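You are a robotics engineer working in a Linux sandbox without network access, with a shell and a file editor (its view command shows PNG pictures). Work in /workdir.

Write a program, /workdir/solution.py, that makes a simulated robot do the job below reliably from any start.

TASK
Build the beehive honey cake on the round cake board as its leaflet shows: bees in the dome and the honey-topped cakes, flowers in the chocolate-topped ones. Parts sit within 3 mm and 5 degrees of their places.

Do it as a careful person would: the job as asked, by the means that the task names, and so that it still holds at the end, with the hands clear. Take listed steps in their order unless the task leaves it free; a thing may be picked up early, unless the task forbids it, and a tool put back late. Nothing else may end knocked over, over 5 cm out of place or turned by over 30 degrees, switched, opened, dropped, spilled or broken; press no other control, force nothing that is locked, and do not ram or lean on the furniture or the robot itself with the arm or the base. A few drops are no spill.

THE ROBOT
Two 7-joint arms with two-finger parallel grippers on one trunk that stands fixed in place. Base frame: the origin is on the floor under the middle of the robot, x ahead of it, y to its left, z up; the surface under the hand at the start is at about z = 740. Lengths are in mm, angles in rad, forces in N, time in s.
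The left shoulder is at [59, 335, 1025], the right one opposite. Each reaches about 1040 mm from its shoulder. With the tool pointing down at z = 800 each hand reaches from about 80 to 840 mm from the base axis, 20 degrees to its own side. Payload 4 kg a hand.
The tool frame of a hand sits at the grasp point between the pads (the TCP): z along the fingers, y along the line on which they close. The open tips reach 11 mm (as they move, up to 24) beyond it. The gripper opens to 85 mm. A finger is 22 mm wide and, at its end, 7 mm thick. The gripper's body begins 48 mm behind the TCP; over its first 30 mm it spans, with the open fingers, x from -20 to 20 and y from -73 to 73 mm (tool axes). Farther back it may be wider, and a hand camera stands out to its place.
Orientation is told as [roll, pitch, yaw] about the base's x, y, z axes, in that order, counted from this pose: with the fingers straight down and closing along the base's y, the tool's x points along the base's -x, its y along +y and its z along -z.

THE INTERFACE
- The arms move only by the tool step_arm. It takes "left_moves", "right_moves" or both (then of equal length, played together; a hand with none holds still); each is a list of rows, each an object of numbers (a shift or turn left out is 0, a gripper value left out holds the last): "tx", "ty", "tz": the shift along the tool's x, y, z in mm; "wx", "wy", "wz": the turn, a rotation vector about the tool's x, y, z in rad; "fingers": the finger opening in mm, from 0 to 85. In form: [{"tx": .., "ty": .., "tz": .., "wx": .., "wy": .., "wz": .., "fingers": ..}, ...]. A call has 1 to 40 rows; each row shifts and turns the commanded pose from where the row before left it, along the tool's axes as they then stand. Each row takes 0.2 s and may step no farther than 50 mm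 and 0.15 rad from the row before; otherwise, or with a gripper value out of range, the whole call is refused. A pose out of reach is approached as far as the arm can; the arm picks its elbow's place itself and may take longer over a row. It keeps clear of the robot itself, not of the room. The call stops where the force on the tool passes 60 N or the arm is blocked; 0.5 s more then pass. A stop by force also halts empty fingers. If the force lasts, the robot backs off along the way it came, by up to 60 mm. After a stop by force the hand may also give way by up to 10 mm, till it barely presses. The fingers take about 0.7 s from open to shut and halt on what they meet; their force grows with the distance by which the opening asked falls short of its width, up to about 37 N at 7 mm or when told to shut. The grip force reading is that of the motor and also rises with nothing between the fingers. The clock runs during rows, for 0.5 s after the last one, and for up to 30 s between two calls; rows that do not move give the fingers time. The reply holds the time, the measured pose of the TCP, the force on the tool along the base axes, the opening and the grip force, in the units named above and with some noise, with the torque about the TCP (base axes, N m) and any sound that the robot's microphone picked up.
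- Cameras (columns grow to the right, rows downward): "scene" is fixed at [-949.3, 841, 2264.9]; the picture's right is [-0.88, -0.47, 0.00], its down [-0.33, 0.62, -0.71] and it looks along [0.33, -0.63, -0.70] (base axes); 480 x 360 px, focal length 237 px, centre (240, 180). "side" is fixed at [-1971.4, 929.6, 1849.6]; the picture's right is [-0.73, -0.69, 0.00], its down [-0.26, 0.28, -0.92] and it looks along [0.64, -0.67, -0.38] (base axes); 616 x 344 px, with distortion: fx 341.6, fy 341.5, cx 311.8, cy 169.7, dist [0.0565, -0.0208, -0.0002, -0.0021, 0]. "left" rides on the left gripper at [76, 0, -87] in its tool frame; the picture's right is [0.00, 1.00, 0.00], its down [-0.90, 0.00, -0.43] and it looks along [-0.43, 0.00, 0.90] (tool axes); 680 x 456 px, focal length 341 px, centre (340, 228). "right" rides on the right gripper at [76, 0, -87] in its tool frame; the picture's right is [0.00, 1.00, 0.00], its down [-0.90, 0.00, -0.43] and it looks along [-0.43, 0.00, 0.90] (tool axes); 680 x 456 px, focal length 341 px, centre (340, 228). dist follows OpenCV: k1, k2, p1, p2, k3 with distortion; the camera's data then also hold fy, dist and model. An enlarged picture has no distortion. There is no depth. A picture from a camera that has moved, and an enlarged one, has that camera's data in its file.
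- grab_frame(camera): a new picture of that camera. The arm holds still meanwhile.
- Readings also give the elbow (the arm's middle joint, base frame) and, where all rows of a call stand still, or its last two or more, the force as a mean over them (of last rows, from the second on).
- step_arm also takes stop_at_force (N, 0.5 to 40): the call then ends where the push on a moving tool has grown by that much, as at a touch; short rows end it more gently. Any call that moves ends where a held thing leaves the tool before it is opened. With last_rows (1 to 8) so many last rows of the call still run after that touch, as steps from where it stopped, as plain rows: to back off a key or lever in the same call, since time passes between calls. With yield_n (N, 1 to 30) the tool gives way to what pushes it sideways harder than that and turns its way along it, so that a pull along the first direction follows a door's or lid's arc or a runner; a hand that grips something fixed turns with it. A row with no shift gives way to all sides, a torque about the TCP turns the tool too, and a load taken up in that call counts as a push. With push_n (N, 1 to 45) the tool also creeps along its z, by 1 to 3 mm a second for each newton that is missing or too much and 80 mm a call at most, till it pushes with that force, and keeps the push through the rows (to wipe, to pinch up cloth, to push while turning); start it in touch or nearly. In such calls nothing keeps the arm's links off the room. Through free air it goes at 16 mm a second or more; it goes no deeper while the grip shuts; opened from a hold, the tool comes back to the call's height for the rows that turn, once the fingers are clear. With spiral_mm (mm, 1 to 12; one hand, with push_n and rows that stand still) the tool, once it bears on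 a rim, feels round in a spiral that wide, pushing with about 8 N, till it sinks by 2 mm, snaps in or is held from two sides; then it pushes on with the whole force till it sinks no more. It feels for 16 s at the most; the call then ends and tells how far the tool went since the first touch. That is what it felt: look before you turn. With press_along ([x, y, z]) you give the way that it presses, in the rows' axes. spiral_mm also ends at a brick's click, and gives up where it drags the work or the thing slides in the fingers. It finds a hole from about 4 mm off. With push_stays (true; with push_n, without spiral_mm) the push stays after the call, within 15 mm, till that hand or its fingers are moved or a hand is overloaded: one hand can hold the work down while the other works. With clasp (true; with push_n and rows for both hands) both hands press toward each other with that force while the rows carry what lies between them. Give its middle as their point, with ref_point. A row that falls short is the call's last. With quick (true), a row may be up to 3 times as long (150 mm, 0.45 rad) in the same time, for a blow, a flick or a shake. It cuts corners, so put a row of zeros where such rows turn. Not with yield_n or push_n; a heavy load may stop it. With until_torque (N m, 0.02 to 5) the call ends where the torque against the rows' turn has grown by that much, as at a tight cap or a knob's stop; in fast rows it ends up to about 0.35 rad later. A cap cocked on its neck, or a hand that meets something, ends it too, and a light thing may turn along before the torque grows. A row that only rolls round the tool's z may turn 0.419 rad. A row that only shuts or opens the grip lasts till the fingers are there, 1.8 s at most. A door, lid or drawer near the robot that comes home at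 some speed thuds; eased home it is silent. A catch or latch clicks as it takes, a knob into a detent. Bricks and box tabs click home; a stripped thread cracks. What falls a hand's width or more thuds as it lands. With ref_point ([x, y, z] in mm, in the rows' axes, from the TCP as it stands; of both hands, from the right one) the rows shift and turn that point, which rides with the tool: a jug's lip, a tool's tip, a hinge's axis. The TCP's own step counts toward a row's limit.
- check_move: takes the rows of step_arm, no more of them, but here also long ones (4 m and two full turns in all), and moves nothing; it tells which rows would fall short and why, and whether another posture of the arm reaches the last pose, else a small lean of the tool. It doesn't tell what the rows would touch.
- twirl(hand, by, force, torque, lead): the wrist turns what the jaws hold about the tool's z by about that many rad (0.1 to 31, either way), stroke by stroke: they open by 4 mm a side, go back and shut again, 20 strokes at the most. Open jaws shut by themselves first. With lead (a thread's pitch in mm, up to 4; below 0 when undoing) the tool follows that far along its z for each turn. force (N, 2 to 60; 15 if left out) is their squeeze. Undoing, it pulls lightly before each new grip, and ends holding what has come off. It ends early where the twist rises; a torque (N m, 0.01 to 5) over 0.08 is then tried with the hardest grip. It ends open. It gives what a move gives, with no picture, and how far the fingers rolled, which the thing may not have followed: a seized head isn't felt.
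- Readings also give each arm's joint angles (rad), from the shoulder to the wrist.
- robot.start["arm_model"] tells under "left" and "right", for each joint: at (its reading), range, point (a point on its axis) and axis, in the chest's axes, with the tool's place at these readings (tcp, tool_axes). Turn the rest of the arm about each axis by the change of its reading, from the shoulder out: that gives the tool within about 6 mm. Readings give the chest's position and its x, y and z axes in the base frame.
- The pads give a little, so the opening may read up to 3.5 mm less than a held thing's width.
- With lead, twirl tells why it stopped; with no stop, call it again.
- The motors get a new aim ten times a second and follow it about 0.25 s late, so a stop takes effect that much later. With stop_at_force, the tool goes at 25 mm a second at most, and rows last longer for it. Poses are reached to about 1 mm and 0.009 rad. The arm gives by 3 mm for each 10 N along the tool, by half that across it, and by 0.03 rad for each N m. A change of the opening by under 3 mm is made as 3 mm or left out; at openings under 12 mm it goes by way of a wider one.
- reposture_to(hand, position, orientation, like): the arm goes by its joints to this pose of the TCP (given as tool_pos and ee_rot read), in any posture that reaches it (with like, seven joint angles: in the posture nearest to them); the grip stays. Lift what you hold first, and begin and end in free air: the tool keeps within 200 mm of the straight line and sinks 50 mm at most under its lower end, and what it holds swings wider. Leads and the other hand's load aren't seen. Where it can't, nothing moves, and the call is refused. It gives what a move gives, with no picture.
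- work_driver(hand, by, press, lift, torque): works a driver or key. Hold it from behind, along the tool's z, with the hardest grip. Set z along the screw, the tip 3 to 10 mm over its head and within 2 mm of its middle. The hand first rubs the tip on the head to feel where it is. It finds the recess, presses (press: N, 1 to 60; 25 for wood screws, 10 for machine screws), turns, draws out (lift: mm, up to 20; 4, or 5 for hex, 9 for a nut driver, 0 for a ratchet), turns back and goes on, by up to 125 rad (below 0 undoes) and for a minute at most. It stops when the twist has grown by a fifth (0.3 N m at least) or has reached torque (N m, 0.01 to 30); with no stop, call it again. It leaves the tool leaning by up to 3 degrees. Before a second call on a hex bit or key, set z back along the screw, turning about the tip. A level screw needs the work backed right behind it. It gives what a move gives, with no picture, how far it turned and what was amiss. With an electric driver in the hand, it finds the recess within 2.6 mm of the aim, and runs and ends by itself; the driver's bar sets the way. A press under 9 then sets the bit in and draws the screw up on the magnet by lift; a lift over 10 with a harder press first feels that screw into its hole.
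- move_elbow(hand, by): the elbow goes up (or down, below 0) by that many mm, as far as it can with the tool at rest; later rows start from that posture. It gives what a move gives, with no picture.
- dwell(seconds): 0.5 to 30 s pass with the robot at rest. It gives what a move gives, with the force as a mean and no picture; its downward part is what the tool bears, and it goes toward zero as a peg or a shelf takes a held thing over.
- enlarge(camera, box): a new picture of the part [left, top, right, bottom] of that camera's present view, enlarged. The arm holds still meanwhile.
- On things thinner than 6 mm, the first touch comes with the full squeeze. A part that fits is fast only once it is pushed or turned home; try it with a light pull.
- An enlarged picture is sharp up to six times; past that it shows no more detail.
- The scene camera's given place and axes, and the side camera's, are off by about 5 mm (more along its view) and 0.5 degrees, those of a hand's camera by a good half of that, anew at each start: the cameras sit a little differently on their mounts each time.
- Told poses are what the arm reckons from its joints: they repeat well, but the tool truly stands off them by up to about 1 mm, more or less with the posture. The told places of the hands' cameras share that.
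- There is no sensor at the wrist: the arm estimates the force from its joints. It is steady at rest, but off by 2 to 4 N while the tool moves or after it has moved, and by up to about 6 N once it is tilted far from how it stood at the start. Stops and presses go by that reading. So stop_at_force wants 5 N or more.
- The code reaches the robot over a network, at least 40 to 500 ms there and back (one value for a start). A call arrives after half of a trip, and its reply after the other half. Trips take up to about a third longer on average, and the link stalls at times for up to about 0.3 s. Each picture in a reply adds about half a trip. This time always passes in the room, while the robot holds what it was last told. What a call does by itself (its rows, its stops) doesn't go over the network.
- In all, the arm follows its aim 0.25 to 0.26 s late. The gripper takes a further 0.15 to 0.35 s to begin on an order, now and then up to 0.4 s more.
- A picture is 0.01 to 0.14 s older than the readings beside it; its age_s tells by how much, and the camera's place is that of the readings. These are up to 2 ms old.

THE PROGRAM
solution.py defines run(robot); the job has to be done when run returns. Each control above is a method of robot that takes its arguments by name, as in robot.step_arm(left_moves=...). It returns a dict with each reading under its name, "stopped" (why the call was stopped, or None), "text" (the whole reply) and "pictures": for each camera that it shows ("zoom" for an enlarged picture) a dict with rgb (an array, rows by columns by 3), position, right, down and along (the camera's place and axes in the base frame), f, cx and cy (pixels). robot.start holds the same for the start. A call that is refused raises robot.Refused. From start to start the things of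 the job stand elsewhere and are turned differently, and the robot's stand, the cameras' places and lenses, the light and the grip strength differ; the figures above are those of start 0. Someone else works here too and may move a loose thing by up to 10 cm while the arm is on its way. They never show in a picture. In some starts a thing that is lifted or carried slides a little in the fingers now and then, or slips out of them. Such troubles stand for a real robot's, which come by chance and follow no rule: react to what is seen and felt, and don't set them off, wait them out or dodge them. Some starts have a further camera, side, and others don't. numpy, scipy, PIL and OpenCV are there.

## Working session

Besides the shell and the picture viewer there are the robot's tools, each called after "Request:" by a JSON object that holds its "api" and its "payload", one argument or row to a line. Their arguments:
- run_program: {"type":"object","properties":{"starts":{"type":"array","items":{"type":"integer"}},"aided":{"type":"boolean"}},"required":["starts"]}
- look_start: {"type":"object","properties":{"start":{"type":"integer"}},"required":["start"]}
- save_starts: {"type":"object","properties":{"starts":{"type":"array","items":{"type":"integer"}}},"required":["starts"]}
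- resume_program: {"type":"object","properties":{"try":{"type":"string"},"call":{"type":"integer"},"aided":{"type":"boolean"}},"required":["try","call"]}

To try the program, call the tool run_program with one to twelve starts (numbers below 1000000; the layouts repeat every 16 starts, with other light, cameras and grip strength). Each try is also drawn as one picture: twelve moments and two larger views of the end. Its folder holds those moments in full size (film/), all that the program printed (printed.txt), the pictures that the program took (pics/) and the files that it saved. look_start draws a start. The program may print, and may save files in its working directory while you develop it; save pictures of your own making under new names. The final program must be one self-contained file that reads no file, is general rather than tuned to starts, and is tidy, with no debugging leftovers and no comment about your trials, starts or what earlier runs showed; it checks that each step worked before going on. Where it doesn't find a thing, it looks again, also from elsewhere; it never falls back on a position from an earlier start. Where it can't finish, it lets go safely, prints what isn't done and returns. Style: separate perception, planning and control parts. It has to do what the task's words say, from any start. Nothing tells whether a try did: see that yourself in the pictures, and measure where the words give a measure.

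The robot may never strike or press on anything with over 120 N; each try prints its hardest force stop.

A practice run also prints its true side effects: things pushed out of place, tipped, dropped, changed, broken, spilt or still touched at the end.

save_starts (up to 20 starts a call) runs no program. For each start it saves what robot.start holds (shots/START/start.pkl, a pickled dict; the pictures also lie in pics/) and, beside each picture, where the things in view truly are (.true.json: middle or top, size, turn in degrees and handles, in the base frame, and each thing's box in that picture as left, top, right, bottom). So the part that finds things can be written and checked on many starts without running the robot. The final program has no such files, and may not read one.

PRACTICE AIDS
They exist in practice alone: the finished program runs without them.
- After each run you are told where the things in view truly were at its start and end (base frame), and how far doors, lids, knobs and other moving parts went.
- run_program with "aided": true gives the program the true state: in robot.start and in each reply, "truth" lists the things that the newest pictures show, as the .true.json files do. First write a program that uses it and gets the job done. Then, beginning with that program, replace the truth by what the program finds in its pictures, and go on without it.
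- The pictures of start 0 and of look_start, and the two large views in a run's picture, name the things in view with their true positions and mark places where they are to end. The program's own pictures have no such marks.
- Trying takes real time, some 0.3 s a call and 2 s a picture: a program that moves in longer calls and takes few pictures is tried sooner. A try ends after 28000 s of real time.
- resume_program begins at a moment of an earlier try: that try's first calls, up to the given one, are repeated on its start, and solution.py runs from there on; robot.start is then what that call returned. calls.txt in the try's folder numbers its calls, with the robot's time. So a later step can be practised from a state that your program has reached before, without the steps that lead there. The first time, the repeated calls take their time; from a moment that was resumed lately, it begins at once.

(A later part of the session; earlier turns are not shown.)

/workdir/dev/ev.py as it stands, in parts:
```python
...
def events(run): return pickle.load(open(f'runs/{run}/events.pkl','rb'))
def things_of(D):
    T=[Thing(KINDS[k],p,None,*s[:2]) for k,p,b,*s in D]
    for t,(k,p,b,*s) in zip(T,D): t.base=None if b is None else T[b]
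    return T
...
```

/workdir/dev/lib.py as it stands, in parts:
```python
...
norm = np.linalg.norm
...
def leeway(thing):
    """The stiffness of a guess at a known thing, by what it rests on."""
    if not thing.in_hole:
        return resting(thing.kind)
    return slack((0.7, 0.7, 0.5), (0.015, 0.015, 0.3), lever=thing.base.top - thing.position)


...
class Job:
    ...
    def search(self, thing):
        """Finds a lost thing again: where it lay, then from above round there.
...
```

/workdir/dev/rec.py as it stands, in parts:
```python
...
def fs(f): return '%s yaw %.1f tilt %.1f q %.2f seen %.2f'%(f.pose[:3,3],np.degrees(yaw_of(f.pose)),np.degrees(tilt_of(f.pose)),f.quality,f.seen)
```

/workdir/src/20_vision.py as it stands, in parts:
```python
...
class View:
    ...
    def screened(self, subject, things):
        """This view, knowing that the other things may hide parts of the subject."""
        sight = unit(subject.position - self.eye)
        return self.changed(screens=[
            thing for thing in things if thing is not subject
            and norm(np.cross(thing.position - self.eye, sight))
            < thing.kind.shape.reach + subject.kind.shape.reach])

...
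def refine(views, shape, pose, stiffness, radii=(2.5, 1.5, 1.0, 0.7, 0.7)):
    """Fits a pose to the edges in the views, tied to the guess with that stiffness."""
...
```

```bash
cd /workdir && export OMP_NUM_THREADS=1 && python3 -m dev.ev 029_start38 2 131-133 137 && cp view/a.png view/b.png && python3 -m dev.p2 029_start35 513 -301 && cat src/27_track.py
```

```text
sugar bee [[  -0.93    0.13   -0.35  513.28]
 [   0.35   -0.01   -0.94 -300.71]
 [  -0.12   -0.99   -0.04  747.  ]
 [   0.      0.      0.      1.  ]]
[('rack', array([ 544., -305.,  764.])), ('sugar bee', array([ 513., -301.,  747.]))]
room -0.0 right strain 0.0 w 21 lean 15 az -164 camv head 38
room -1.5 right strain 1.6 w 22 lean  0 az -146 cam- head 38
room -1.5 right strain 0.3 w 22 lean  0 az   34 cam- head 38
room -4.6 right strain 1.6 w 22 lean  0 az -146 cam- head 38
room -4.6 right strain 0.3 w 22 lean  0 az   34 cam- head 38
room -4.7 right strain 0.0 w 22 lean 15 az -146 camv head 38
room -6.3 right strain 0.0 w 22 lean 26 az -146 camv head 35
room -7.1 right strain 0.0 w 22 lean 35 az -146 camv head 32
def leeway(thing):
    """The stiffness of a guess at a known thing, by what it rests on."""
    if not thing.in_hole:
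        return resting(thing.kind)
    return slack((0.7, 0.7, 0.5), (0.015, 0.015, 0.3), lever=thing.base.top - thing.position)


def credible(fit, thing):
    """Whether a fit is good enough to be the thing. Little shows of a laden board, and a thing
    that may lie anyhow has to fit better than one that is seated."""
    loose = not (thing.in_hole or thing.base and not thing.kind.tip)
    return fit.seen > 0.15 and fit.quality > LIKELY + (-0.1 if thing.kind is BOARD else 0.1 * loose)


def likeliest(fits, margin=0.06):
    """The best of fits that come in the order of their likelihood: a later one has to be better
    by the margin, and none is asked for after an exact one."""
    best = None
    for fit in fits:
        if not best or fit.quality > best.quality + margin:
            best = fit
        if best.quality > EXACT:
            break
    return best


def track(view, thing, things, earlier=()):
    """Fits a thing that still rests as it did, near where it is believed to be, in this view and
    any earlier ones that agree with it. Gives None if it isn't there."""
    kind, view, guess, tied = thing.kind, view.screened(thing, things), thing.pose, leeway(thing)

    def fits():
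        yield refine([view], kind.shape, guess, tied)
        if not earlier:
            turns = kind.shows_yaw and kind in PARTS
            poses = [frame(thing.position, spin(yaw * Z) @ guess[:3, :3])
                     for yaw in around(24)[:24 // kind.folds + 1 if turns else 1]]
            yield locate(view, kind.shape, poses, 10, tied, keep=3)

    fit = likeliest(fits())
    if not credible(fit, thing):
        return None
    if earlier:
        joint = refine([view, *earlier], kind.shape, fit.pose, tied, radii=(1.5, 1.2, 0.8, 0.7))
        fit = joint if joint.quality > fit.quality - 0.12 else fit
    return fit._replace(pose=settled(kind, fit.pose, guess[2, 3]))


def any_lie(view, kind, point):
    """The best fit of a thing whose middle is near the point, however it leans."""
    spacing, most = (0.5, 2.7) if kind.tip else (0.2, 0.7)
    spins = around(round(12 / kind.folds)) / kind.folds if kind.shows_yaw else [0]
    turns = [spin(tilt * way) @ spin(yaw * Z) for tilt in np.arange(0, most, spacing)
             for way in heading(around(max(1, round(TAU * np.sin(tilt) / spacing)))) for yaw in spins]
    poses, loose = [frame(point - turn @ kind.middle, turn) for turn in turns], slack((8,) * 3, (0.3,) * 3)
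    fit = locate(view, kind.shape, poses, 8 + kind.radius / 3, loose, keep=8)
    if kind is not BEE:
        return fit
    rolled = [fit.pose @ frame(rotation=spin(roll * X)) for roll in around(24)]
    return likeliest([fit, locate(view, kind.shape, rolled, 3, loose, keep=4)], 0)


def triangulate(first, second, kind, pose):
    """The fit to both views of a thing that the first shows in this pose, at any distance."""
    along, across = (unit(pose[:3, 3] - view.eye) for view in (first, second))
    rough = locate(second, kind.shape, [pose], 15, slack((0.3,) * 3, (0.01,) * 3),
                   plane=unit(across - along * (along @ across)))
    fit = refine([first, second], kind.shape, rough.pose, unbound(kind, pose), (4, 3, 2, 1.5, 1, 0.7))
    return fit._replace(quality=fit.quality * min(1, 2 * fit.seen))


def examine(views, thing, things):
    """Fits a thing near where it is believed to be, however it lies, to two views from different
    sides. Gives None if it isn't there."""
    kind, views = thing.kind, [view.screened(thing, things) for view in views]

    def fits():
        for view in views:
            fit = refine(views, kind.shape, (track(view, thing, things) or thing).pose, leeway(thing))
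            yield fit._replace(pose=settled(kind, fit.pose, thing.pose[2, 3]))
        if kind is not BOARD:
            yield triangulate(*views, kind, thing.pose)
            for first, second in (views, views[::-1]):
                lie = any_lie(first, kind, apply(thing.pose, kind.middle))
                yield triangulate(first, second, kind, lie.pose)

    fit = likeliest(fits())
    return fit if credible(fit, thing) else None


def colour_marks(view, kind, others):
    """Pixels at which the view shows a topper's colour where the other things don't account for
    it, or a bee's stripes; the plainest first."""
    red, green, blue = np.moveaxis(np.log(view.rgb / view.grey), -1, 0)
    span = max(2.0, 6 * view.focal / (view.eye[2] - TABLE))
    if kind is BEE:
        marks = np.float32((green - blue > 0.45) & (red - green < 0.34) & (green > 0))
        bridged = cv2.morphologyEx(marks * np.exp(green), cv2.MORPH_CLOSE, np.ones((int(span) | 1,) * 2))
        for other in others:
            if other.kind in PARTS:
                view.blank(marks, other.hull + 4 * unit(other.hull - other.hull.mean(0)))
        marks += 4 * np.maximum(0.75 * bridged - np.exp(green), 0)
    else:
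        marks = np.float32((red - green > 0.1) & (green - blue < -0.02) & (red > 0.3))
    for other in others:
        if other.kind is kind:
            view.blank(marks, other.hull)
    marks = cv2.GaussianBlur(marks * view.clear, (0, 0), span)
    marks -= 1.5 * cv2.GaussianBlur(marks, (0, 0), 3 * span)
    peaks = (marks > 0.05) & (marks == cv2.dilate(marks, np.ones((int(5 * span),) * 2)))
    return np.argwhere(peaks)[np.argsort(-marks[peaks]), ::-1]


def sightings(view, thing, others):
    """Poses near which the view may show a lost thing, on the table or on another thing."""
    kind = thing.kind
    if kind.tip:
        for ray in view.rays(colour_marks(view, kind, others)[:3]):
            line = view.at_height(view.eye + ray, np.arange(TABLE + 160, TABLE, -2)[:, None])
            landed = [other.kind.shape.distance(other.pose, line) < 7 for other in others]
            landed.append(line[:, 2] < TABLE + (9 if kind is BEE else 21))
            yield level(line[np.argmax(np.any(landed, axis=0))])
        return
    below = [other for other in others
             if kind is not BOARD and not other.kind.tip and view.shows(other.hull).any()]
    for floor in sorted({TABLE, *(round(other.top[2]) for other in below)}):
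        bases = [other for other in below if round(other.top[2]) == floor]
        known = [other for other in others if other.top[2] > floor + 8 or other.kind is kind]
        for found in detect([view], [kind], known, floor):
            if not bases or any(flat_distance(base.position, found.position) < base.kind.radius
                                for base in bases):
                yield found.pose if kind.shows_yaw else level(found.position, yaw_of(thing.pose))


def track_held(view, kind, held):
    """The fit, in the tool frame, of a part last held at that pose; None if it isn't seen.
    Only a part that has plainly moved is sought where it may have slid to."""
    soft = not (kind.tip or kind.held_inside)
    shape = kind.shape.pinched(inv(held), np.clip(view.gap / 2 / kind.radius, 0.8, 1) if soft else 1)
    pose = view.tool @ held
    pivot = view.tool @ frame(held[:3, 3] if kind.tip else (fingertip(view.gap) - 10) * Z)
    stiffness = slack((1.5, 0.3, 0.3), (0.02, 0.06, 0.03), pivot[:3, :3], pivot[:3, 3] - pose[:3, 3])
    if not kind.shows_yaw:
        stiffness = stiffness + slack((1e3,) * 3, (1e3, 1e3, 1e-3), pose[:3, :3])
    fit = refine([view], shape, pose, stiffness, (3, 2.5, 1.5, 1.0, 0.7, 0.7))
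    stayed = within((2, 5 * DEGREE), kind, fit.pose, pose)
    if fit.quality < (EXACT if not stayed else SURE + 0.1 if kind.tip else SURE - 0.1):
        slid = [shifted(pivot @ frame(rotation=spin(turn * Y)) @ inv(pivot) @ pose, -sink * Z)
                for sink in (0, 3, 6) for turn in np.arange(-5, 6) * (0.25 if kind.tip else 0.1)]
        other = locate(view, shape, slid, 8, stiffness / 9, keep=4)
        if deviation(kind, other.pose, pose)[0] < 12:
            fit = likeliest([fit, other])
    return fit._replace(pose=inv(view.tool) @ fit.pose) if fit.quality > LIKELY else None


def doorway_darkness(view, ring):
    """For each degree round a ring, how much duller its side is there than to either side of
    it, as at the doorway; NaN where the view doesn't show that."""
    ways = heading(around(360))
    side = ring.position + 59 * ways + np.linspace(6, 11, 6)[:, None, None] * Z
    orange = sample(view.tones, view.project(side))[..., ORANGE].mean(0) / view.grey
    shown = ((unit(view.eye - side[3]) * ways).sum(1) > 0.17) & view.shows(side[3])
    orange = np.where(shown, orange, np.nan)
    before, door, after = (np.mean([np.roll(orange, -step) for step in range(*span)], axis=0)
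                           for span in ((-15, -8), (-8, 9), (9, 16)))
    return ((before + after) / 2 - door) / (np.maximum(before, after) + 0.05)
```

View /workdir/view/b.png

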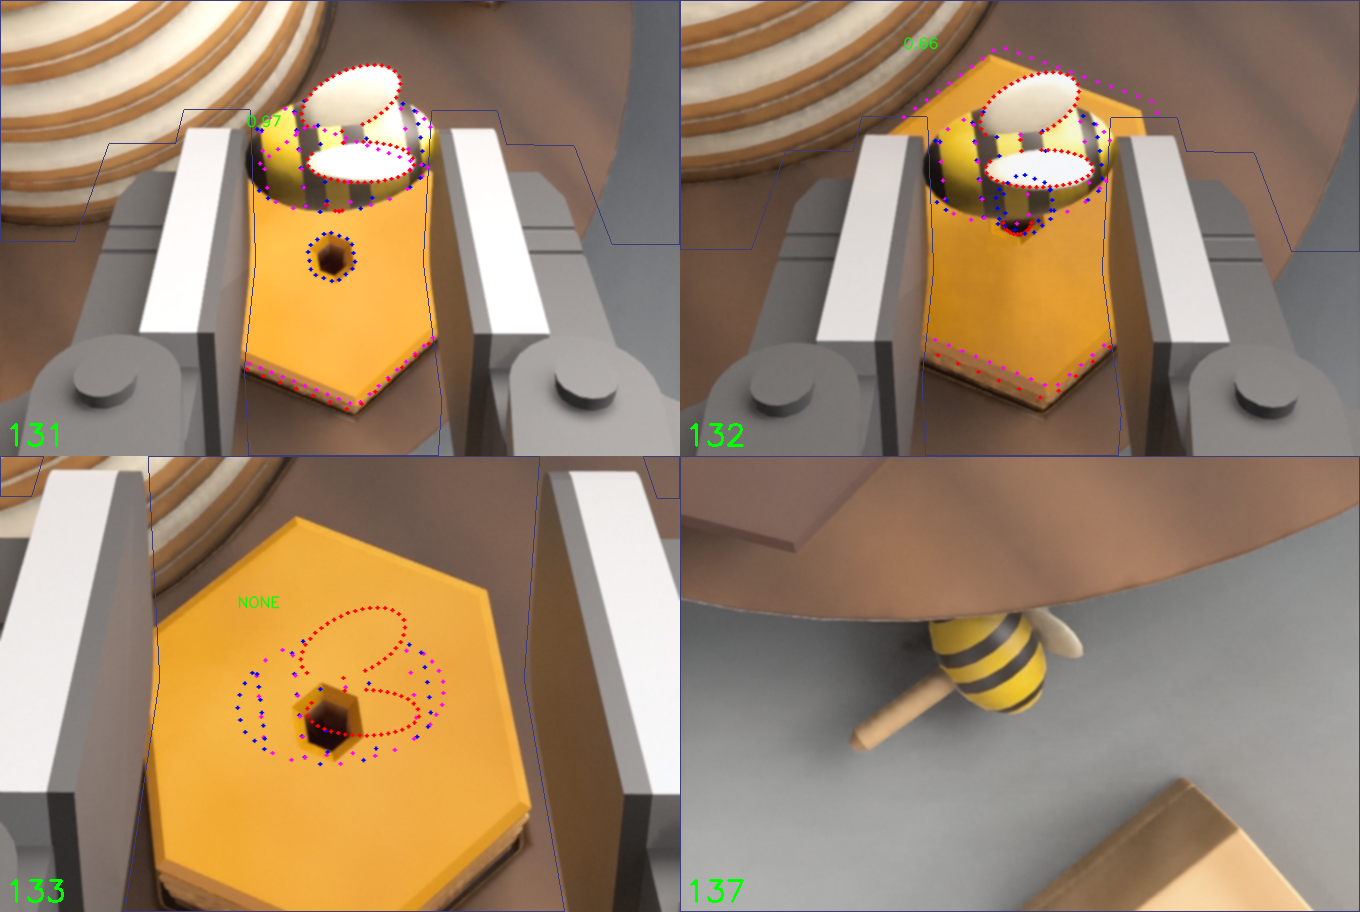

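View /workdir/view/a.png

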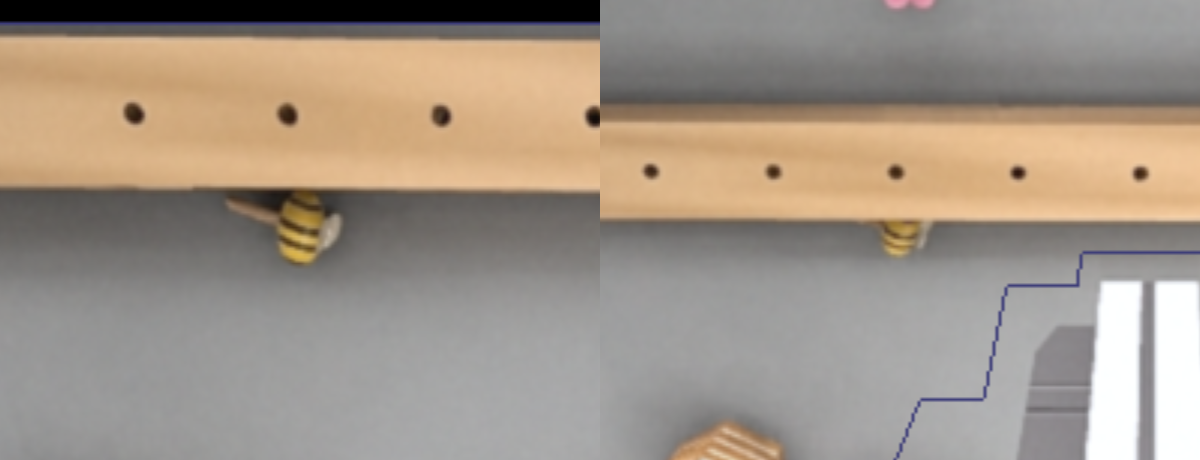

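```bash
cd /workdir && cat src/20_vision.py | sed -n 95,256p; cat dev/sub.py; cat dev/v.py | head -40
```

```text
            thing for thing in things if thing is not subject
            and norm(np.cross(thing.position - self.eye, sight))
            < thing.kind.shape.reach + subject.kind.shape.reach])

    def project(self, points):
        local = apply(inv(self.pose), points)
        return local[..., :2] / np.maximum(local[..., 2:], 1) * self.focal + self.centre

    def rays(self, pixels):
        flat = (np.asarray(pixels, float) - self.centre) / self.focal
        return unit(np.concatenate([flat, np.ones_like(flat[..., :1])], -1) @ self.pose[:3, :3].T)

    def at_height(self, points, z):
        """The points moved along their lines of sight to a height."""
        rays = points - self.eye
        return self.eye + rays * (z - self.eye[2]) / rays[..., 2:]

    def pixel_size(self, points):
        return np.maximum((points - self.eye) @ self.pose[:3, 2], 1) / self.focal

    def shows(self, points):
        """Which points lie in the picture, and behind neither the gripper nor a screen."""
        pixels = self.project(points)
        inside = ((pixels > 3) & (pixels < self.size - 4)).all(-1)
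        columns, rows = np.clip(pixels, 0, self.size - 1).astype(int).T
        between = abs(apply(inv(self.tool), points)[:, 1]) < self.gap / 2 - 1
        near = norm(points - self.tool[:3, 3], axis=1) < 55
        shown = inside & ((self.clear[rows, columns] > 0) | between & near)
        for thing in self.screens:
            shown &= ~thing.hides(points, self.eye)
        return shown

    def trace(self, shape, pose):
        """A shape's outline here: points, pixels, normals along which the tone falls, tones,
        and the share of the outline that is in view."""
        points, tangents, falling, tones = shape.outline(pose, self.eye)
        pixels, ahead, beside = self.project(
            np.stack([points, points + 0.1 * tangents, points + 0.1 * falling]))
        normals = unit(ahead - pixels) @ np.array([[0, -1], [1, 0]])
        normals *= np.where(((beside - pixels) * normals).sum(1) < 0, -1, 1)[:, None]
        seen = self.shows(points)
        return points[seen], pixels[seen], normals[seen], tones[seen], np.r_[seen, 0].mean()


def match_edges(view, shape, pose, radius):
    """For each point of the outline, the edge in the picture within the radius (mm)."""
    points, pixels, normals, tones, seen = view.trace(shape, pose)
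    if len(points) < 8:
        return None
    reach = max(radius / view.pixel_size(points).mean(), 1.5)
    step = max(0.5, reach / 12)
    span = max(2, round(1.2 / step))
    offsets = np.arange(-round(reach / step) - span, round(reach / step) + span + 1) * step
    lines = pixels[:, None] + offsets[:, None] * normals[:, None]
    sideways = (normals @ np.array([[0, -1], [1, 0]]))[:, None]
    toned, coloured = (sum(sample(image, lines + k * sideways) for k in (-1.3, 0, 1.3)) / 3
                       for image in (view.tones, view.rgb))
    falls = np.dstack([toned[:, :-2 * span] - toned[:, 2 * span:],
                       norm(coloured[:, :-2 * span] - coloured[:, 2 * span:], axis=2) / 1.5])
    rows = np.arange(len(points))
    strength = falls[rows, :, tones] / TONE_STEPS[tones][:, None]
    before, middle, after = strength[:, :-2], strength[:, 1:-1], strength[:, 2:]
    offsets = offsets[span + 1:-span - 1]
    peaks = np.where((middle >= before) & (middle > after), np.maximum(middle, 0), 0)
    best = np.argmax(np.sqrt(peaks) * np.exp(-0.7 * (offsets / reach) ** 2), axis=1)
    before, middle, after = before[rows, best], middle[rows, best], after[rows, best]
    nudge = np.clip((after - before) / np.maximum(4 * middle - 2 * (before + after), 1e-6), -1, 1)
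    found = pixels + (offsets[best] + nudge * step)[:, None] * normals
    return Matches(points, normals, found, np.clip(2 * peaks[rows, best] - 0.5, 0, 1), seen)


def misfit(view, points, matches):
    """How far (mm) each point lies from its matched edge."""
    apart = ((view.project(points) - matches.pixels) * matches.normals).sum(1)
    return apart * view.pixel_size(points)


def slack(shifts, turns, axes=np.eye(3), lever=np.zeros(3)):
    """The stiffness of a guess that may be off by so much along and about the axes, at the point
    that the lever leads to from its origin."""
    motion = np.kron(np.eye(2), axes.T)
    motion[:3, 3:] = axes.T @ np.cross(np.eye(3), lever).T
    return motion.T / np.square([*shifts, *turns]) @ motion


def refine(views, shape, pose, stiffness, radii=(2.5, 1.5, 1.0, 0.7, 0.7)):
    """Fits a pose to the edges in the views, tied to the guess with that stiffness."""
    guess, quality, seen = pose, 0.0, 0.0
    for radius in radii:
        found = [(view, match_edges(view, shape, pose, radius)) for view in views]
        found = [(view, matches, apply(inv(pose), matches.points))
                 for view, matches in found if matches]
        if not found:
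            return Fit(pose, 0.0, 0.0)
        for _ in range(3):
            drift = np.r_[pose[:3, 3] - guess[:3, 3], spin_vector(pose @ inv(guess))]
            system, load, shares = stiffness, stiffness @ drift, []
            for view, matches, local in found:
                points = apply(pose, local)
                errors, grain = misfit(view, points, matches), view.pixel_size(points)
                slant = ((view.project(points) - view.centre) * matches.normals).sum(1)
                pull = np.c_[matches.normals, -slant / view.focal] @ view.pose[:3, :3].T
                rates, noise = np.c_[pull, np.cross(points - pose[:3, 3], pull)], 0.12 + 0.3 * grain
                trust = matches.weights / (1 + (errors / np.maximum(noise, radius / 4)) ** 2)
                weighted = rates.T * trust * 40 / len(points) / noise ** 2
                system, load = system + weighted @ rates, load + weighted @ errors
                shares.append(np.mean(matches.weights * (abs(errors) < 0.3 + 0.7 * grain)))
            change = -np.linalg.solve(system, load)
            pose = frame(pose[:3, 3] + change[:3], spin(change[3:]) @ pose[:3, :3])
        quality, seen = np.mean(shares), max(matches.seen for _, matches, _ in found)
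    return Fit(pose, quality, seen)


def sweep(view, shape, poses, radius):
    """Slides each pose's outline over the picture, up to the radius (mm) each way.
    Gives (score, pose, pixel shift) for each, the best first."""
    grain = float(view.pixel_size(poses[0][:3, 3]))
    shrink = min(1.0, grain / max(0.6, radius / 14))
    small = cv2.resize(view.tones / np.float32(TONE_STEPS[:ANY]), None, fx=shrink, fy=shrink,
                       interpolation=cv2.INTER_AREA)
    small = cv2.GaussianBlur(small, (0, 0), 0.8)
    slopes = np.stack(np.gradient(small, axis=(1, 0)), -1)
    slopes /= norm(slopes, axis=-1, keepdims=True) + 0.25
    steps = np.arange(-int(radius / grain * shrink), int(radius / grain * shrink) + 1)
    shifts = np.array(list(itertools.product(steps, steps)))
    results = []
    for pose in poses:
        _, pixels, normals, tones, seen = view.trace(shape, pose)
        if len(pixels) < 8:
            continue
        cells = np.int32((pixels + 0.5) * shrink) + shifts[:, None]
        cells = np.clip(cells, 0, np.array(small.shape[1::-1]) - 1)
        first, second = (-(slopes[cells[..., 1], cells[..., 0], np.where(tones == ANY, tone, tones)]
                           * normals).sum(-1) for tone in (BRIGHT, ORANGE))
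        agreement = np.where(tones == ANY, np.maximum(abs(first), abs(second)), first)
        scores = agreement.mean(1) * min(1, 0.6 + seen)
        results.append((scores.max(), pose, shifts[scores.argmax()] / shrink))
    return sorted(results, key=lambda result: -result[0])


def locate(view, shape, poses, radius, stiffness, keep=2, plane=Z):
    """The best fit of a shape near one of the poses, which may be off by the radius within
    the plane that has the given normal."""
    fits = [Fit(poses[0], 0.0, 0.0)]
    for _, pose, shift in sweep(view, shape, poses, radius)[:keep]:
        ray = view.rays(view.project(pose[:3, 3]) + shift)
        origin = view.eye + ray * ((pose[:3, 3] - view.eye) @ plane) / (ray @ plane)
        fits.append(refine([view], shape, frame(origin, pose[:3, :3]), stiffness))
    return max(fits, key=lambda fit: fit.quality)


def fit_pads(views):
    """Where views of a hand's own pads show them, in the tool frame: the error of its camera's
    pose on the tool."""
    views = [view.changed(tool=np.eye(4), clear=np.ones_like(view.clear)) for view in views]
    pads, steps = pad_shape(views[0].gap), np.arange(-9, 10, 3)
    rough = sorted((refine(views, pads, frame(shift), slack((5,) * 3, (0.003,) * 3), (2, 1.2))
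                    for shift in corners(steps, steps, steps)), key=lambda fit: -fit.quality)
    return max((refine(views, pads, guess.pose, slack((5,) * 3, (0.03,) * 3), (1.2, 0.8, 0.5, 0.4))
                for guess in rough[:6]), key=lambda fit: fit.quality)


import glob
def sub(f,a,b):
    f,=glob.glob(f'/workdir/src/{f}*') if f[0].isdigit() else ['/workdir/'+f]
    s=open(f).read();assert s.count(a)==1,(f,a,s.count(a));open(f,'w').write(s.replace(a,b))
def between(f,a,z,b):
    f,=glob.glob(f'/workdir/src/{f}*') if f[0].isdigit() else ['/workdir/'+f]
    s=open(f).read();assert s.count(a)==1,(f,a,s.count(a));i=s.index(a);j=s.index(z,i+1) if z else len(s);open(f,'w').write(s[:i]+b+s[j:])
import pickle,json,time,glob,sys,os
from dev.lib import *
import dev.lib as lib
from dev.mont import montage
np.set_printoptions(precision=2,suppress=True,linewidth=170)
def ld(n,run):
    d=pickle.load(open(f'/workdir/runs/{run}/{n if isinstance(n,str) else "p%03d"%n}.pkl','rb'))
    if 'png' in d['pic']: d['pic']['rgb']=cv2.imdecode(d['pic']['png'],1)
    return d
def toolpose(r,h): return frame(r[h+'_tool_pos'],Rotation.from_euler('xyz',r[h+'_ee_rot']).as_matrix()@np.diag([-1.,1,-1]))
class Run:
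    def __init__(s,run):
        s.run=run;s.n=len(glob.glob(f'/workdir/runs/{run}/p[0-9]*.pkl'));s.cam={}
        for i in(0,1):
            d=ld(i,run);s.cam[d['side']]=Camera(d['pic'],toolpose(d['r'],d['side']))
        f=f'/workdir/runs/{run}/mounts.pkl'
        if os.path.exists(f):
            s.told={h:c.mount for h,c in s.cam.items()}
            for h,m in pickle.load(open(f,'rb')).items(): s.cam[h].mount=m
    def __getitem__(s,i):
        d=ld(i,s.run);h=d['side'];v=View(d['pic'],s.cam[h],toolpose(d['r'],h),d['r'][h+'_finger_gap']);v.side=h;v.i=i
        t=d['truth'] or [];v.truth=t['things'] if isinstance(t,dict) else t;return v
def draw(view,items,gamma=.8):
    im=np.ascontiguousarray((255*np.clip(view.rgb[...,::-1]/255,0,1)**gamma).astype(np.uint8))
    cs,_=cv2.findContours(view.clear.astype(np.uint8),cv2.RETR_LIST,cv2.CHAIN_APPROX_NONE);cv2.drawContours(im,cs,-1,(120,60,60),1)
    for it in items:
        shape,pose=it[:2]
        _,px,n,t,_=view.trace(shape,pose)
        for p,k in zip(px,t): cv2.circle(im,(int(p[0]*8),int(p[1]*8)),12 if view.focal>400 else 5,[(255,0,0),(255,0,255),(0,200,0),(0,255,255),(0,0,255)][k],-1,cv2.LINE_AA,3)
        if len(it)>2 and len(px): cv2.putText(im,it[2],tuple(np.clip(px.min(0).astype(int),12,600).tolist()),0,.5,(0,255,0),1,cv2.LINE_AA)
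    if hasattr(view,'i'): cv2.putText(im,str(view.i),(5,445),0,1,(0,255,0),2)
    return im
def fs(f): return '%s yaw %.1f tilt %.1f q %.2f seen %.2f'%(f.pose[:3,3],np.degrees(yaw_of(f.pose)),np.degrees(tilt_of(f.pose)),f.quality,f.seen)
M0=frame((76,0,-87),np.array([[0,1,0],[-.9021,0,-.4315],[-.4315,0,.9021]]).T)
def oldview(n,run,h='right',gap=85.,_c={}):
    if not _c: _c.update(Run('008_start0').cam)
    d=ld(n,run);p=d['pic'];T=frame(p['position'],Rotation.from_matrix(np.c_[p['right'],p['down'],p['along']]).as_matrix())@inv(M0)
    return View(p,_c[h],shifted(T,[0,1.8,.7] if h=='right' else [0,1.3,1]),d.get('gap',gap))
```

```bash
cd /workdir && export OMP_NUM_THREADS=1 && cat > dev/t9.py <<'E'
# second looks at an anchor while a topper is held: first fit vs second fit vs truth
import re,glob,numpy as np
for f in sorted(glob.glob('runs/02[2-9]*/log.txt')):
    L=[l for l in open(f) if re.search(r' p\d+ ',l)];prev=None
    for a,b in zip(L,L[1:]):
        if ' held ' in a and re.search(r'p\d+ (honey|choc|dome)',b) and a.split()[2]==b.split()[2]:
            m=re.search(r'q ([\d.]+) seen ([\d.]+).*ERR \[([^\]]+)\]',b)
            cur=(int(b.split()[2][1:]),float(m[1]),float(m[2]),np.linalg.norm(np.array(m[3].split(),float)[:2])) if m else None
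            if prev and cur and cur[0]==prev[0]+1: print(f[5:16],cur[0],b.split()[3],'q %.2f %.2f seen %.2f %.2f err %.1f %.1f'%(prev[1],cur[1],prev[2],cur[2],prev[3],cur[3]))
            prev=cur
E
python3 dev/t9.py > /tmp/t9.txt; wc -l /tmp/t9.txt; awk '$11>0.9 || $12>0.9 || $6<0.75 || $5<0.75' /tmp/t9.txt | head -50; awk '{a+=$11;b+=$12} END {print a/NR,b/NR}' /tmp/t9.txt
```

```text
197 /tmp/t9.txt
022_start22 131 honey-top q 0.82 0.97 seen 0.34 0.34 err 1.1 0.9
022_start22 136 dome q 0.62 0.71 seen 0.99 0.99 err 1.1 1.2
022_start22 146 honey-top q 0.67 0.78 seen 0.82 0.82 err 0.2 0.9
022_start22 168 honey-top q 0.96 0.90 seen 0.83 0.82 err 1.1 1.0
022_start22 198 honey-top q 0.73 0.73 seen 0.54 0.47 err 0.3 0.5
022_start22 203 honey-top q 0.88 0.87 seen 0.80 0.79 err 1.4 1.3
022_start22 225 honey-top q 0.74 0.81 seen 0.73 0.73 err 0.4 0.5
022_start28 141 honey-top q 0.94 0.60 seen 0.39 0.39 err 0.6 1.3
022_start45 131 honey-top q 0.94 0.94 seen 0.86 0.85 err 1.6 0.5
022_start45 141 honey-top q 0.68 0.73 seen 0.35 0.38 err 1.4 1.3
022_start45 160 honey-top q 0.97 0.62 seen 0.36 0.35 err 0.4 1.3
022_start62 146 honey-top q 0.78 0.71 seen 0.37 0.37 err 0.7 0.9
022_start62 151 honey-top q 0.78 0.77 seen 0.81 0.81 err 0.7 1.1
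022_start62 156 honey-top q 0.98 0.89 seen 0.40 0.39 err 1.3 1.4
022_start62 166 honey-top q 0.89 0.61 seen 0.36 0.37 err 0.1 1.7
022_start62 173 honey-top q 0.75 0.69 seen 0.74 0.74 err 0.4 1.1
022_start62 178 chocolate q 0.82 0.82 seen 0.42 0.42 err 1.3 1.2
027_start32 128 honey-top q 0.88 0.82 seen 0.82 0.82 err 1.4 0.7
027_start32 133 dome q 0.85 0.84 seen 0.99 0.99 err 1.4 1.5
027_start32 143 honey-top q 0.97 0.95 seen 0.56 0.55 err 1.2 1.1
027_start32 153 honey-top q 0.97 0.97 seen 0.85 0.85 err 3.1 2.4
027_start32 158 honey-top q 0.96 0.93 seen 0.71 0.71 err 1.5 1.4
027_start32 168 honey-top q 0.92 0.88 seen 0.82 0.82 err 2.8 1.8
027_start32 173 honey-top q 0.96 0.95 seen 0.81 0.81 err 1.9 2.0
027_start32 188 chocolate q 0.92 0.88 seen 0.80 0.80 err 1.7 1.7
027_start33 123 honey-top q 0.95 0.92 seen 0.35 0.41 err 1.7 1.6
027_start33 133 honey-top q 0.96 0.91 seen 0.36 0.38 err 1.0 0.9
027_start34 130 dome q 0.70 0.89 seen 0.84 0.84 err 0.3 0.4
027_start34 145 honey-top q 0.99 0.88 seen 0.83 0.83 err 1.0 1.3
027_start34 165 honey-top q 0.98 0.89 seen 0.39 0.42 err 0.9 1.0
027_start34 185 chocolate q 0.79 0.89 seen 0.38 0.37 err 1.0 1.2
027_start36 138 honey-top q 0.99 0.95 seen 0.86 0.85 err 1.4 1.0
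027_start36 148 honey-top q 1.00 0.94 seen 0.39 0.38 err 1.1 1.0
027_start36 153 honey-top q 1.00 0.91 seen 0.74 0.73 err 1.3 0.9
027_start37 130 dome q 0.73 0.77 seen 0.99 0.99 err 1.3 1.3
027_start37 151 honey-top q 0.97 0.98 seen 0.82 0.82 err 1.1 1.0
027_start37 159 honey-top q 0.99 0.67 seen 0.36 0.36 err 0.4 0.5
027_start37 174 honey-top q 0.99 0.94 seen 0.72 0.73 err 0.8 1.0
027_start40 125 honey-top q 0.94 0.78 seen 0.38 0.38 err 1.4 1.4
027_start40 150 honey-top q 1.00 0.86 seen 0.35 0.35 err 1.0 1.0
027_start40 170 chocolate q 1.00 0.97 seen 0.22 0.31 err 1.6 1.5
027_start41 149 honey-top q 0.70 0.65 seen 0.35 0.38 err 2.8 2.7
029_start35 128 honey-top q 0.80 0.71 seen 0.38 0.38 err 0.6 0.6
029_start36 127 honey-top q 1.00 0.89 seen 0.41 0.41 err 1.0 1.0
029_start36 142 honey-top q 0.97 0.94 seen 0.36 0.37 err 1.6 1.6
029_start36 147 honey-top q 0.90 0.87 seen 0.82 0.82 err 1.1 1.0
029_start36 172 honey-top q 0.89 0.95 seen 0.82 0.82 err 1.3 0.3
029_start36 192 chocolate q 0.96 0.95 seen 0.81 0.81 err 1.1 1.0
029_start38 132 honey-top q 0.97 0.66 seen 0.35 0.36 err 0.4 1.7
029_start38 147 honey-top q 0.73 0.72 seen 0.42 0.43 err 0.8 0.6
0.742132 0.756853
```

```bash
cd /workdir && export OMP_NUM_THREADS=1 && sed -n 1,94p src/20_vision.py | grep -nE "EXACT|SURE|LIKELY" ; grep -n -A14 "^def resting\|^def settled" src/25_detect.py; cat > dev/t10.py <<'E'
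from dev.ev import *
for run,p in [('029_start38',132),('022_start28',141),('022_start45',160),('022_start62',166),('027_start37',159),('027_start41',149),('027_start32',153)]:
    R=Run(run);E=events(run);e=[e for e in E if e['pic']==p and e['ev']=='track'][0];e0=[e for e in E if e['pic']==p-1 and e['ev']=='track'][0]
    T=things_of(e['things']);t=T[e['i']];T0=things_of(e0['things']);v0=R[p-1].screened(T0[e['i']],T0);v=R[p].screened(t,T)
    print(run,p,t.position)
    f=refine([v],t.kind.shape,t.pose,leeway(t));print(' single',fs(f))
    f=refine([v],t.kind.shape,t.pose,leeway(t),(1.5,1.2,.8,.7));print(' single narrow',fs(f))
    j=refine([v,v0],t.kind.shape,t.pose,leeway(t),(1.5,1.2,.8,.7));print(' joint',fs(j))
    j=refine([v0],t.kind.shape,t.pose,leeway(t),(1.5,1.2,.8,.7));print(' first',fs(j))
E
python3 -m dev.t10
```

```text
5:def resting(kind):
6-    """The stiffness of a guess at a thing that rests on a known surface."""
7-    tilt = 0.06 if kind.tip else 0.003
8-    return slack((5, 5, 0.5), (tilt, tilt, 0.3 if kind.shows_yaw else 1e-3))
9-
10-
11-def unbound(kind, pose):
12-    """The stiffness of a guess at a thing that may lean on anything."""
13-    return slack((8, 8, 8), (0.3, 0.3, 0.3 if kind.shows_yaw else 1e-3), pose[:3, :3])
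14-
15-
16:def settled(kind, pose, z):
17-    """A measured pose made to rest at that height, and level if a cake's, where it nearly does."""
18-    if not -3.5 < pose[2, 3] - z < 2 or not kind.tip and tilt_of(pose) > 2 * DEGREE:
19-        return pose
20-    return frame((*pose[:2, 3], z), pose[:3, :3] if kind.tip else spin(yaw_of(pose) * Z))
21-
22-
23-def at_hand(pose):
24-    """Whether a pose is over the part of the table that the arms reach."""
25-    return flat_distance(pose[:3, 3], (400, 0)) < 760
26-
27-
28-def overlap(first, second):
29-    """Whether two things would take up the same room."""
30-    return any(one.kind.shape.distance(one.pose, other.hull.mean(0)) < 2
029_start38 132 [638.91  56.43 760.  ]
 single [640.76  56.13 759.64] yaw 150.5 tilt 0.0 q 0.61 seen 0.36
 single narrow [638.87  56.16 759.39] yaw 150.6 tilt 0.0 q 0.76 seen 0.36
 joint [638.99  56.29 758.93] yaw 150.8 tilt 0.0 q 0.88 seen 0.36
 first [638.91  56.43 759.28] yaw 151.5 tilt 0.0 q 0.97 seen 0.35
022_start28 141 [604.98  10.61 760.  ]
 single [604.22  11.06 759.73] yaw -34.8 tilt 0.0 q 0.67 seen 0.30
 single narrow [604.65  10.19 760.19] yaw -29.4 tilt 0.0 q 0.76 seen 0.31
 joint [604.87  10.47 760.31] yaw -29.5 tilt 0.1 q 0.83 seen 0.39
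 first [604.98  10.61 759.92] yaw -29.6 tilt 0.0 q 0.94 seen 0.39
022_start45 160 [489.37 148.91 760.  ]
 single [490.03 148.09 759.8 ] yaw 36.8 tilt 0.0 q 0.67 seen 0.28
 single narrow [489.36 148.9  760.56] yaw 30.2 tilt 0.1 q 0.62 seen 0.27
 joint [489.34 148.95 760.41] yaw 29.7 tilt 0.1 q 0.78 seen 0.36
 first [489.38 148.91 759.87] yaw 29.4 tilt 0.0 q 0.97 seen 0.36
022_start62 166 [575.96 195.09 760.  ]
 single [576.76 193.39 759.23] yaw 90.1 tilt 0.0 q 0.61 seen 0.35
 single narrow [575.9  194.84 759.36] yaw 90.4 tilt 0.1 q 0.62 seen 0.34
 joint [575.92 195.03 759.62] yaw 90.9 tilt 0.1 q 0.79 seen 0.36
 first [575.96 195.1  759.89] yaw 90.7 tilt 0.0 q 0.89 seen 0.36
027_start37 159 [561.35 200.7  760.  ]
 single [560.63 200.58 761.2 ] yaw -25.6 tilt 0.0 q 0.50 seen 0.37
 single narrow [561.37 200.52 760.59] yaw -28.8 tilt 0.0 q 0.73 seen 0.36
 joint [561.32 200.61 760.73] yaw -29.0 tilt 0.1 q 0.85 seen 0.36
 first [561.35 200.7  760.34] yaw -29.0 tilt 0.0 q 0.99 seen 0.36
027_start41 149 [576.86 193.39 760.  ]
 single [576.63 193.42 759.94] yaw 34.0 tilt 0.0 q 0.63 seen 0.38
 single narrow [577.12 193.52 759.67] yaw 30.8 tilt 0.0 q 0.66 seen 0.38
 joint [576.95 193.43 760.31] yaw 30.1 tilt 0.0 q 0.68 seen 0.39
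 first [576.86 193.39 759.98] yaw 29.8 tilt 0.0 q 0.70 seen 0.35
027_start32 153 [571.84 141.13 760.  ]
 single [571.54 141.76 759.73] yaw -28.5 tilt 0.1 q 0.96 seen 0.82
 single narrow [571.54 141.76 759.73] yaw -28.5 tilt 0.1 q 0.96 seen 0.82
 joint [572.21 140.49 759.35] yaw -28.6 tilt 0.1 q 0.96 seen 0.85
 first [571.83 141.13 759.97] yaw -28.3 tilt 0.0 q 0.97 seen 0.85
```

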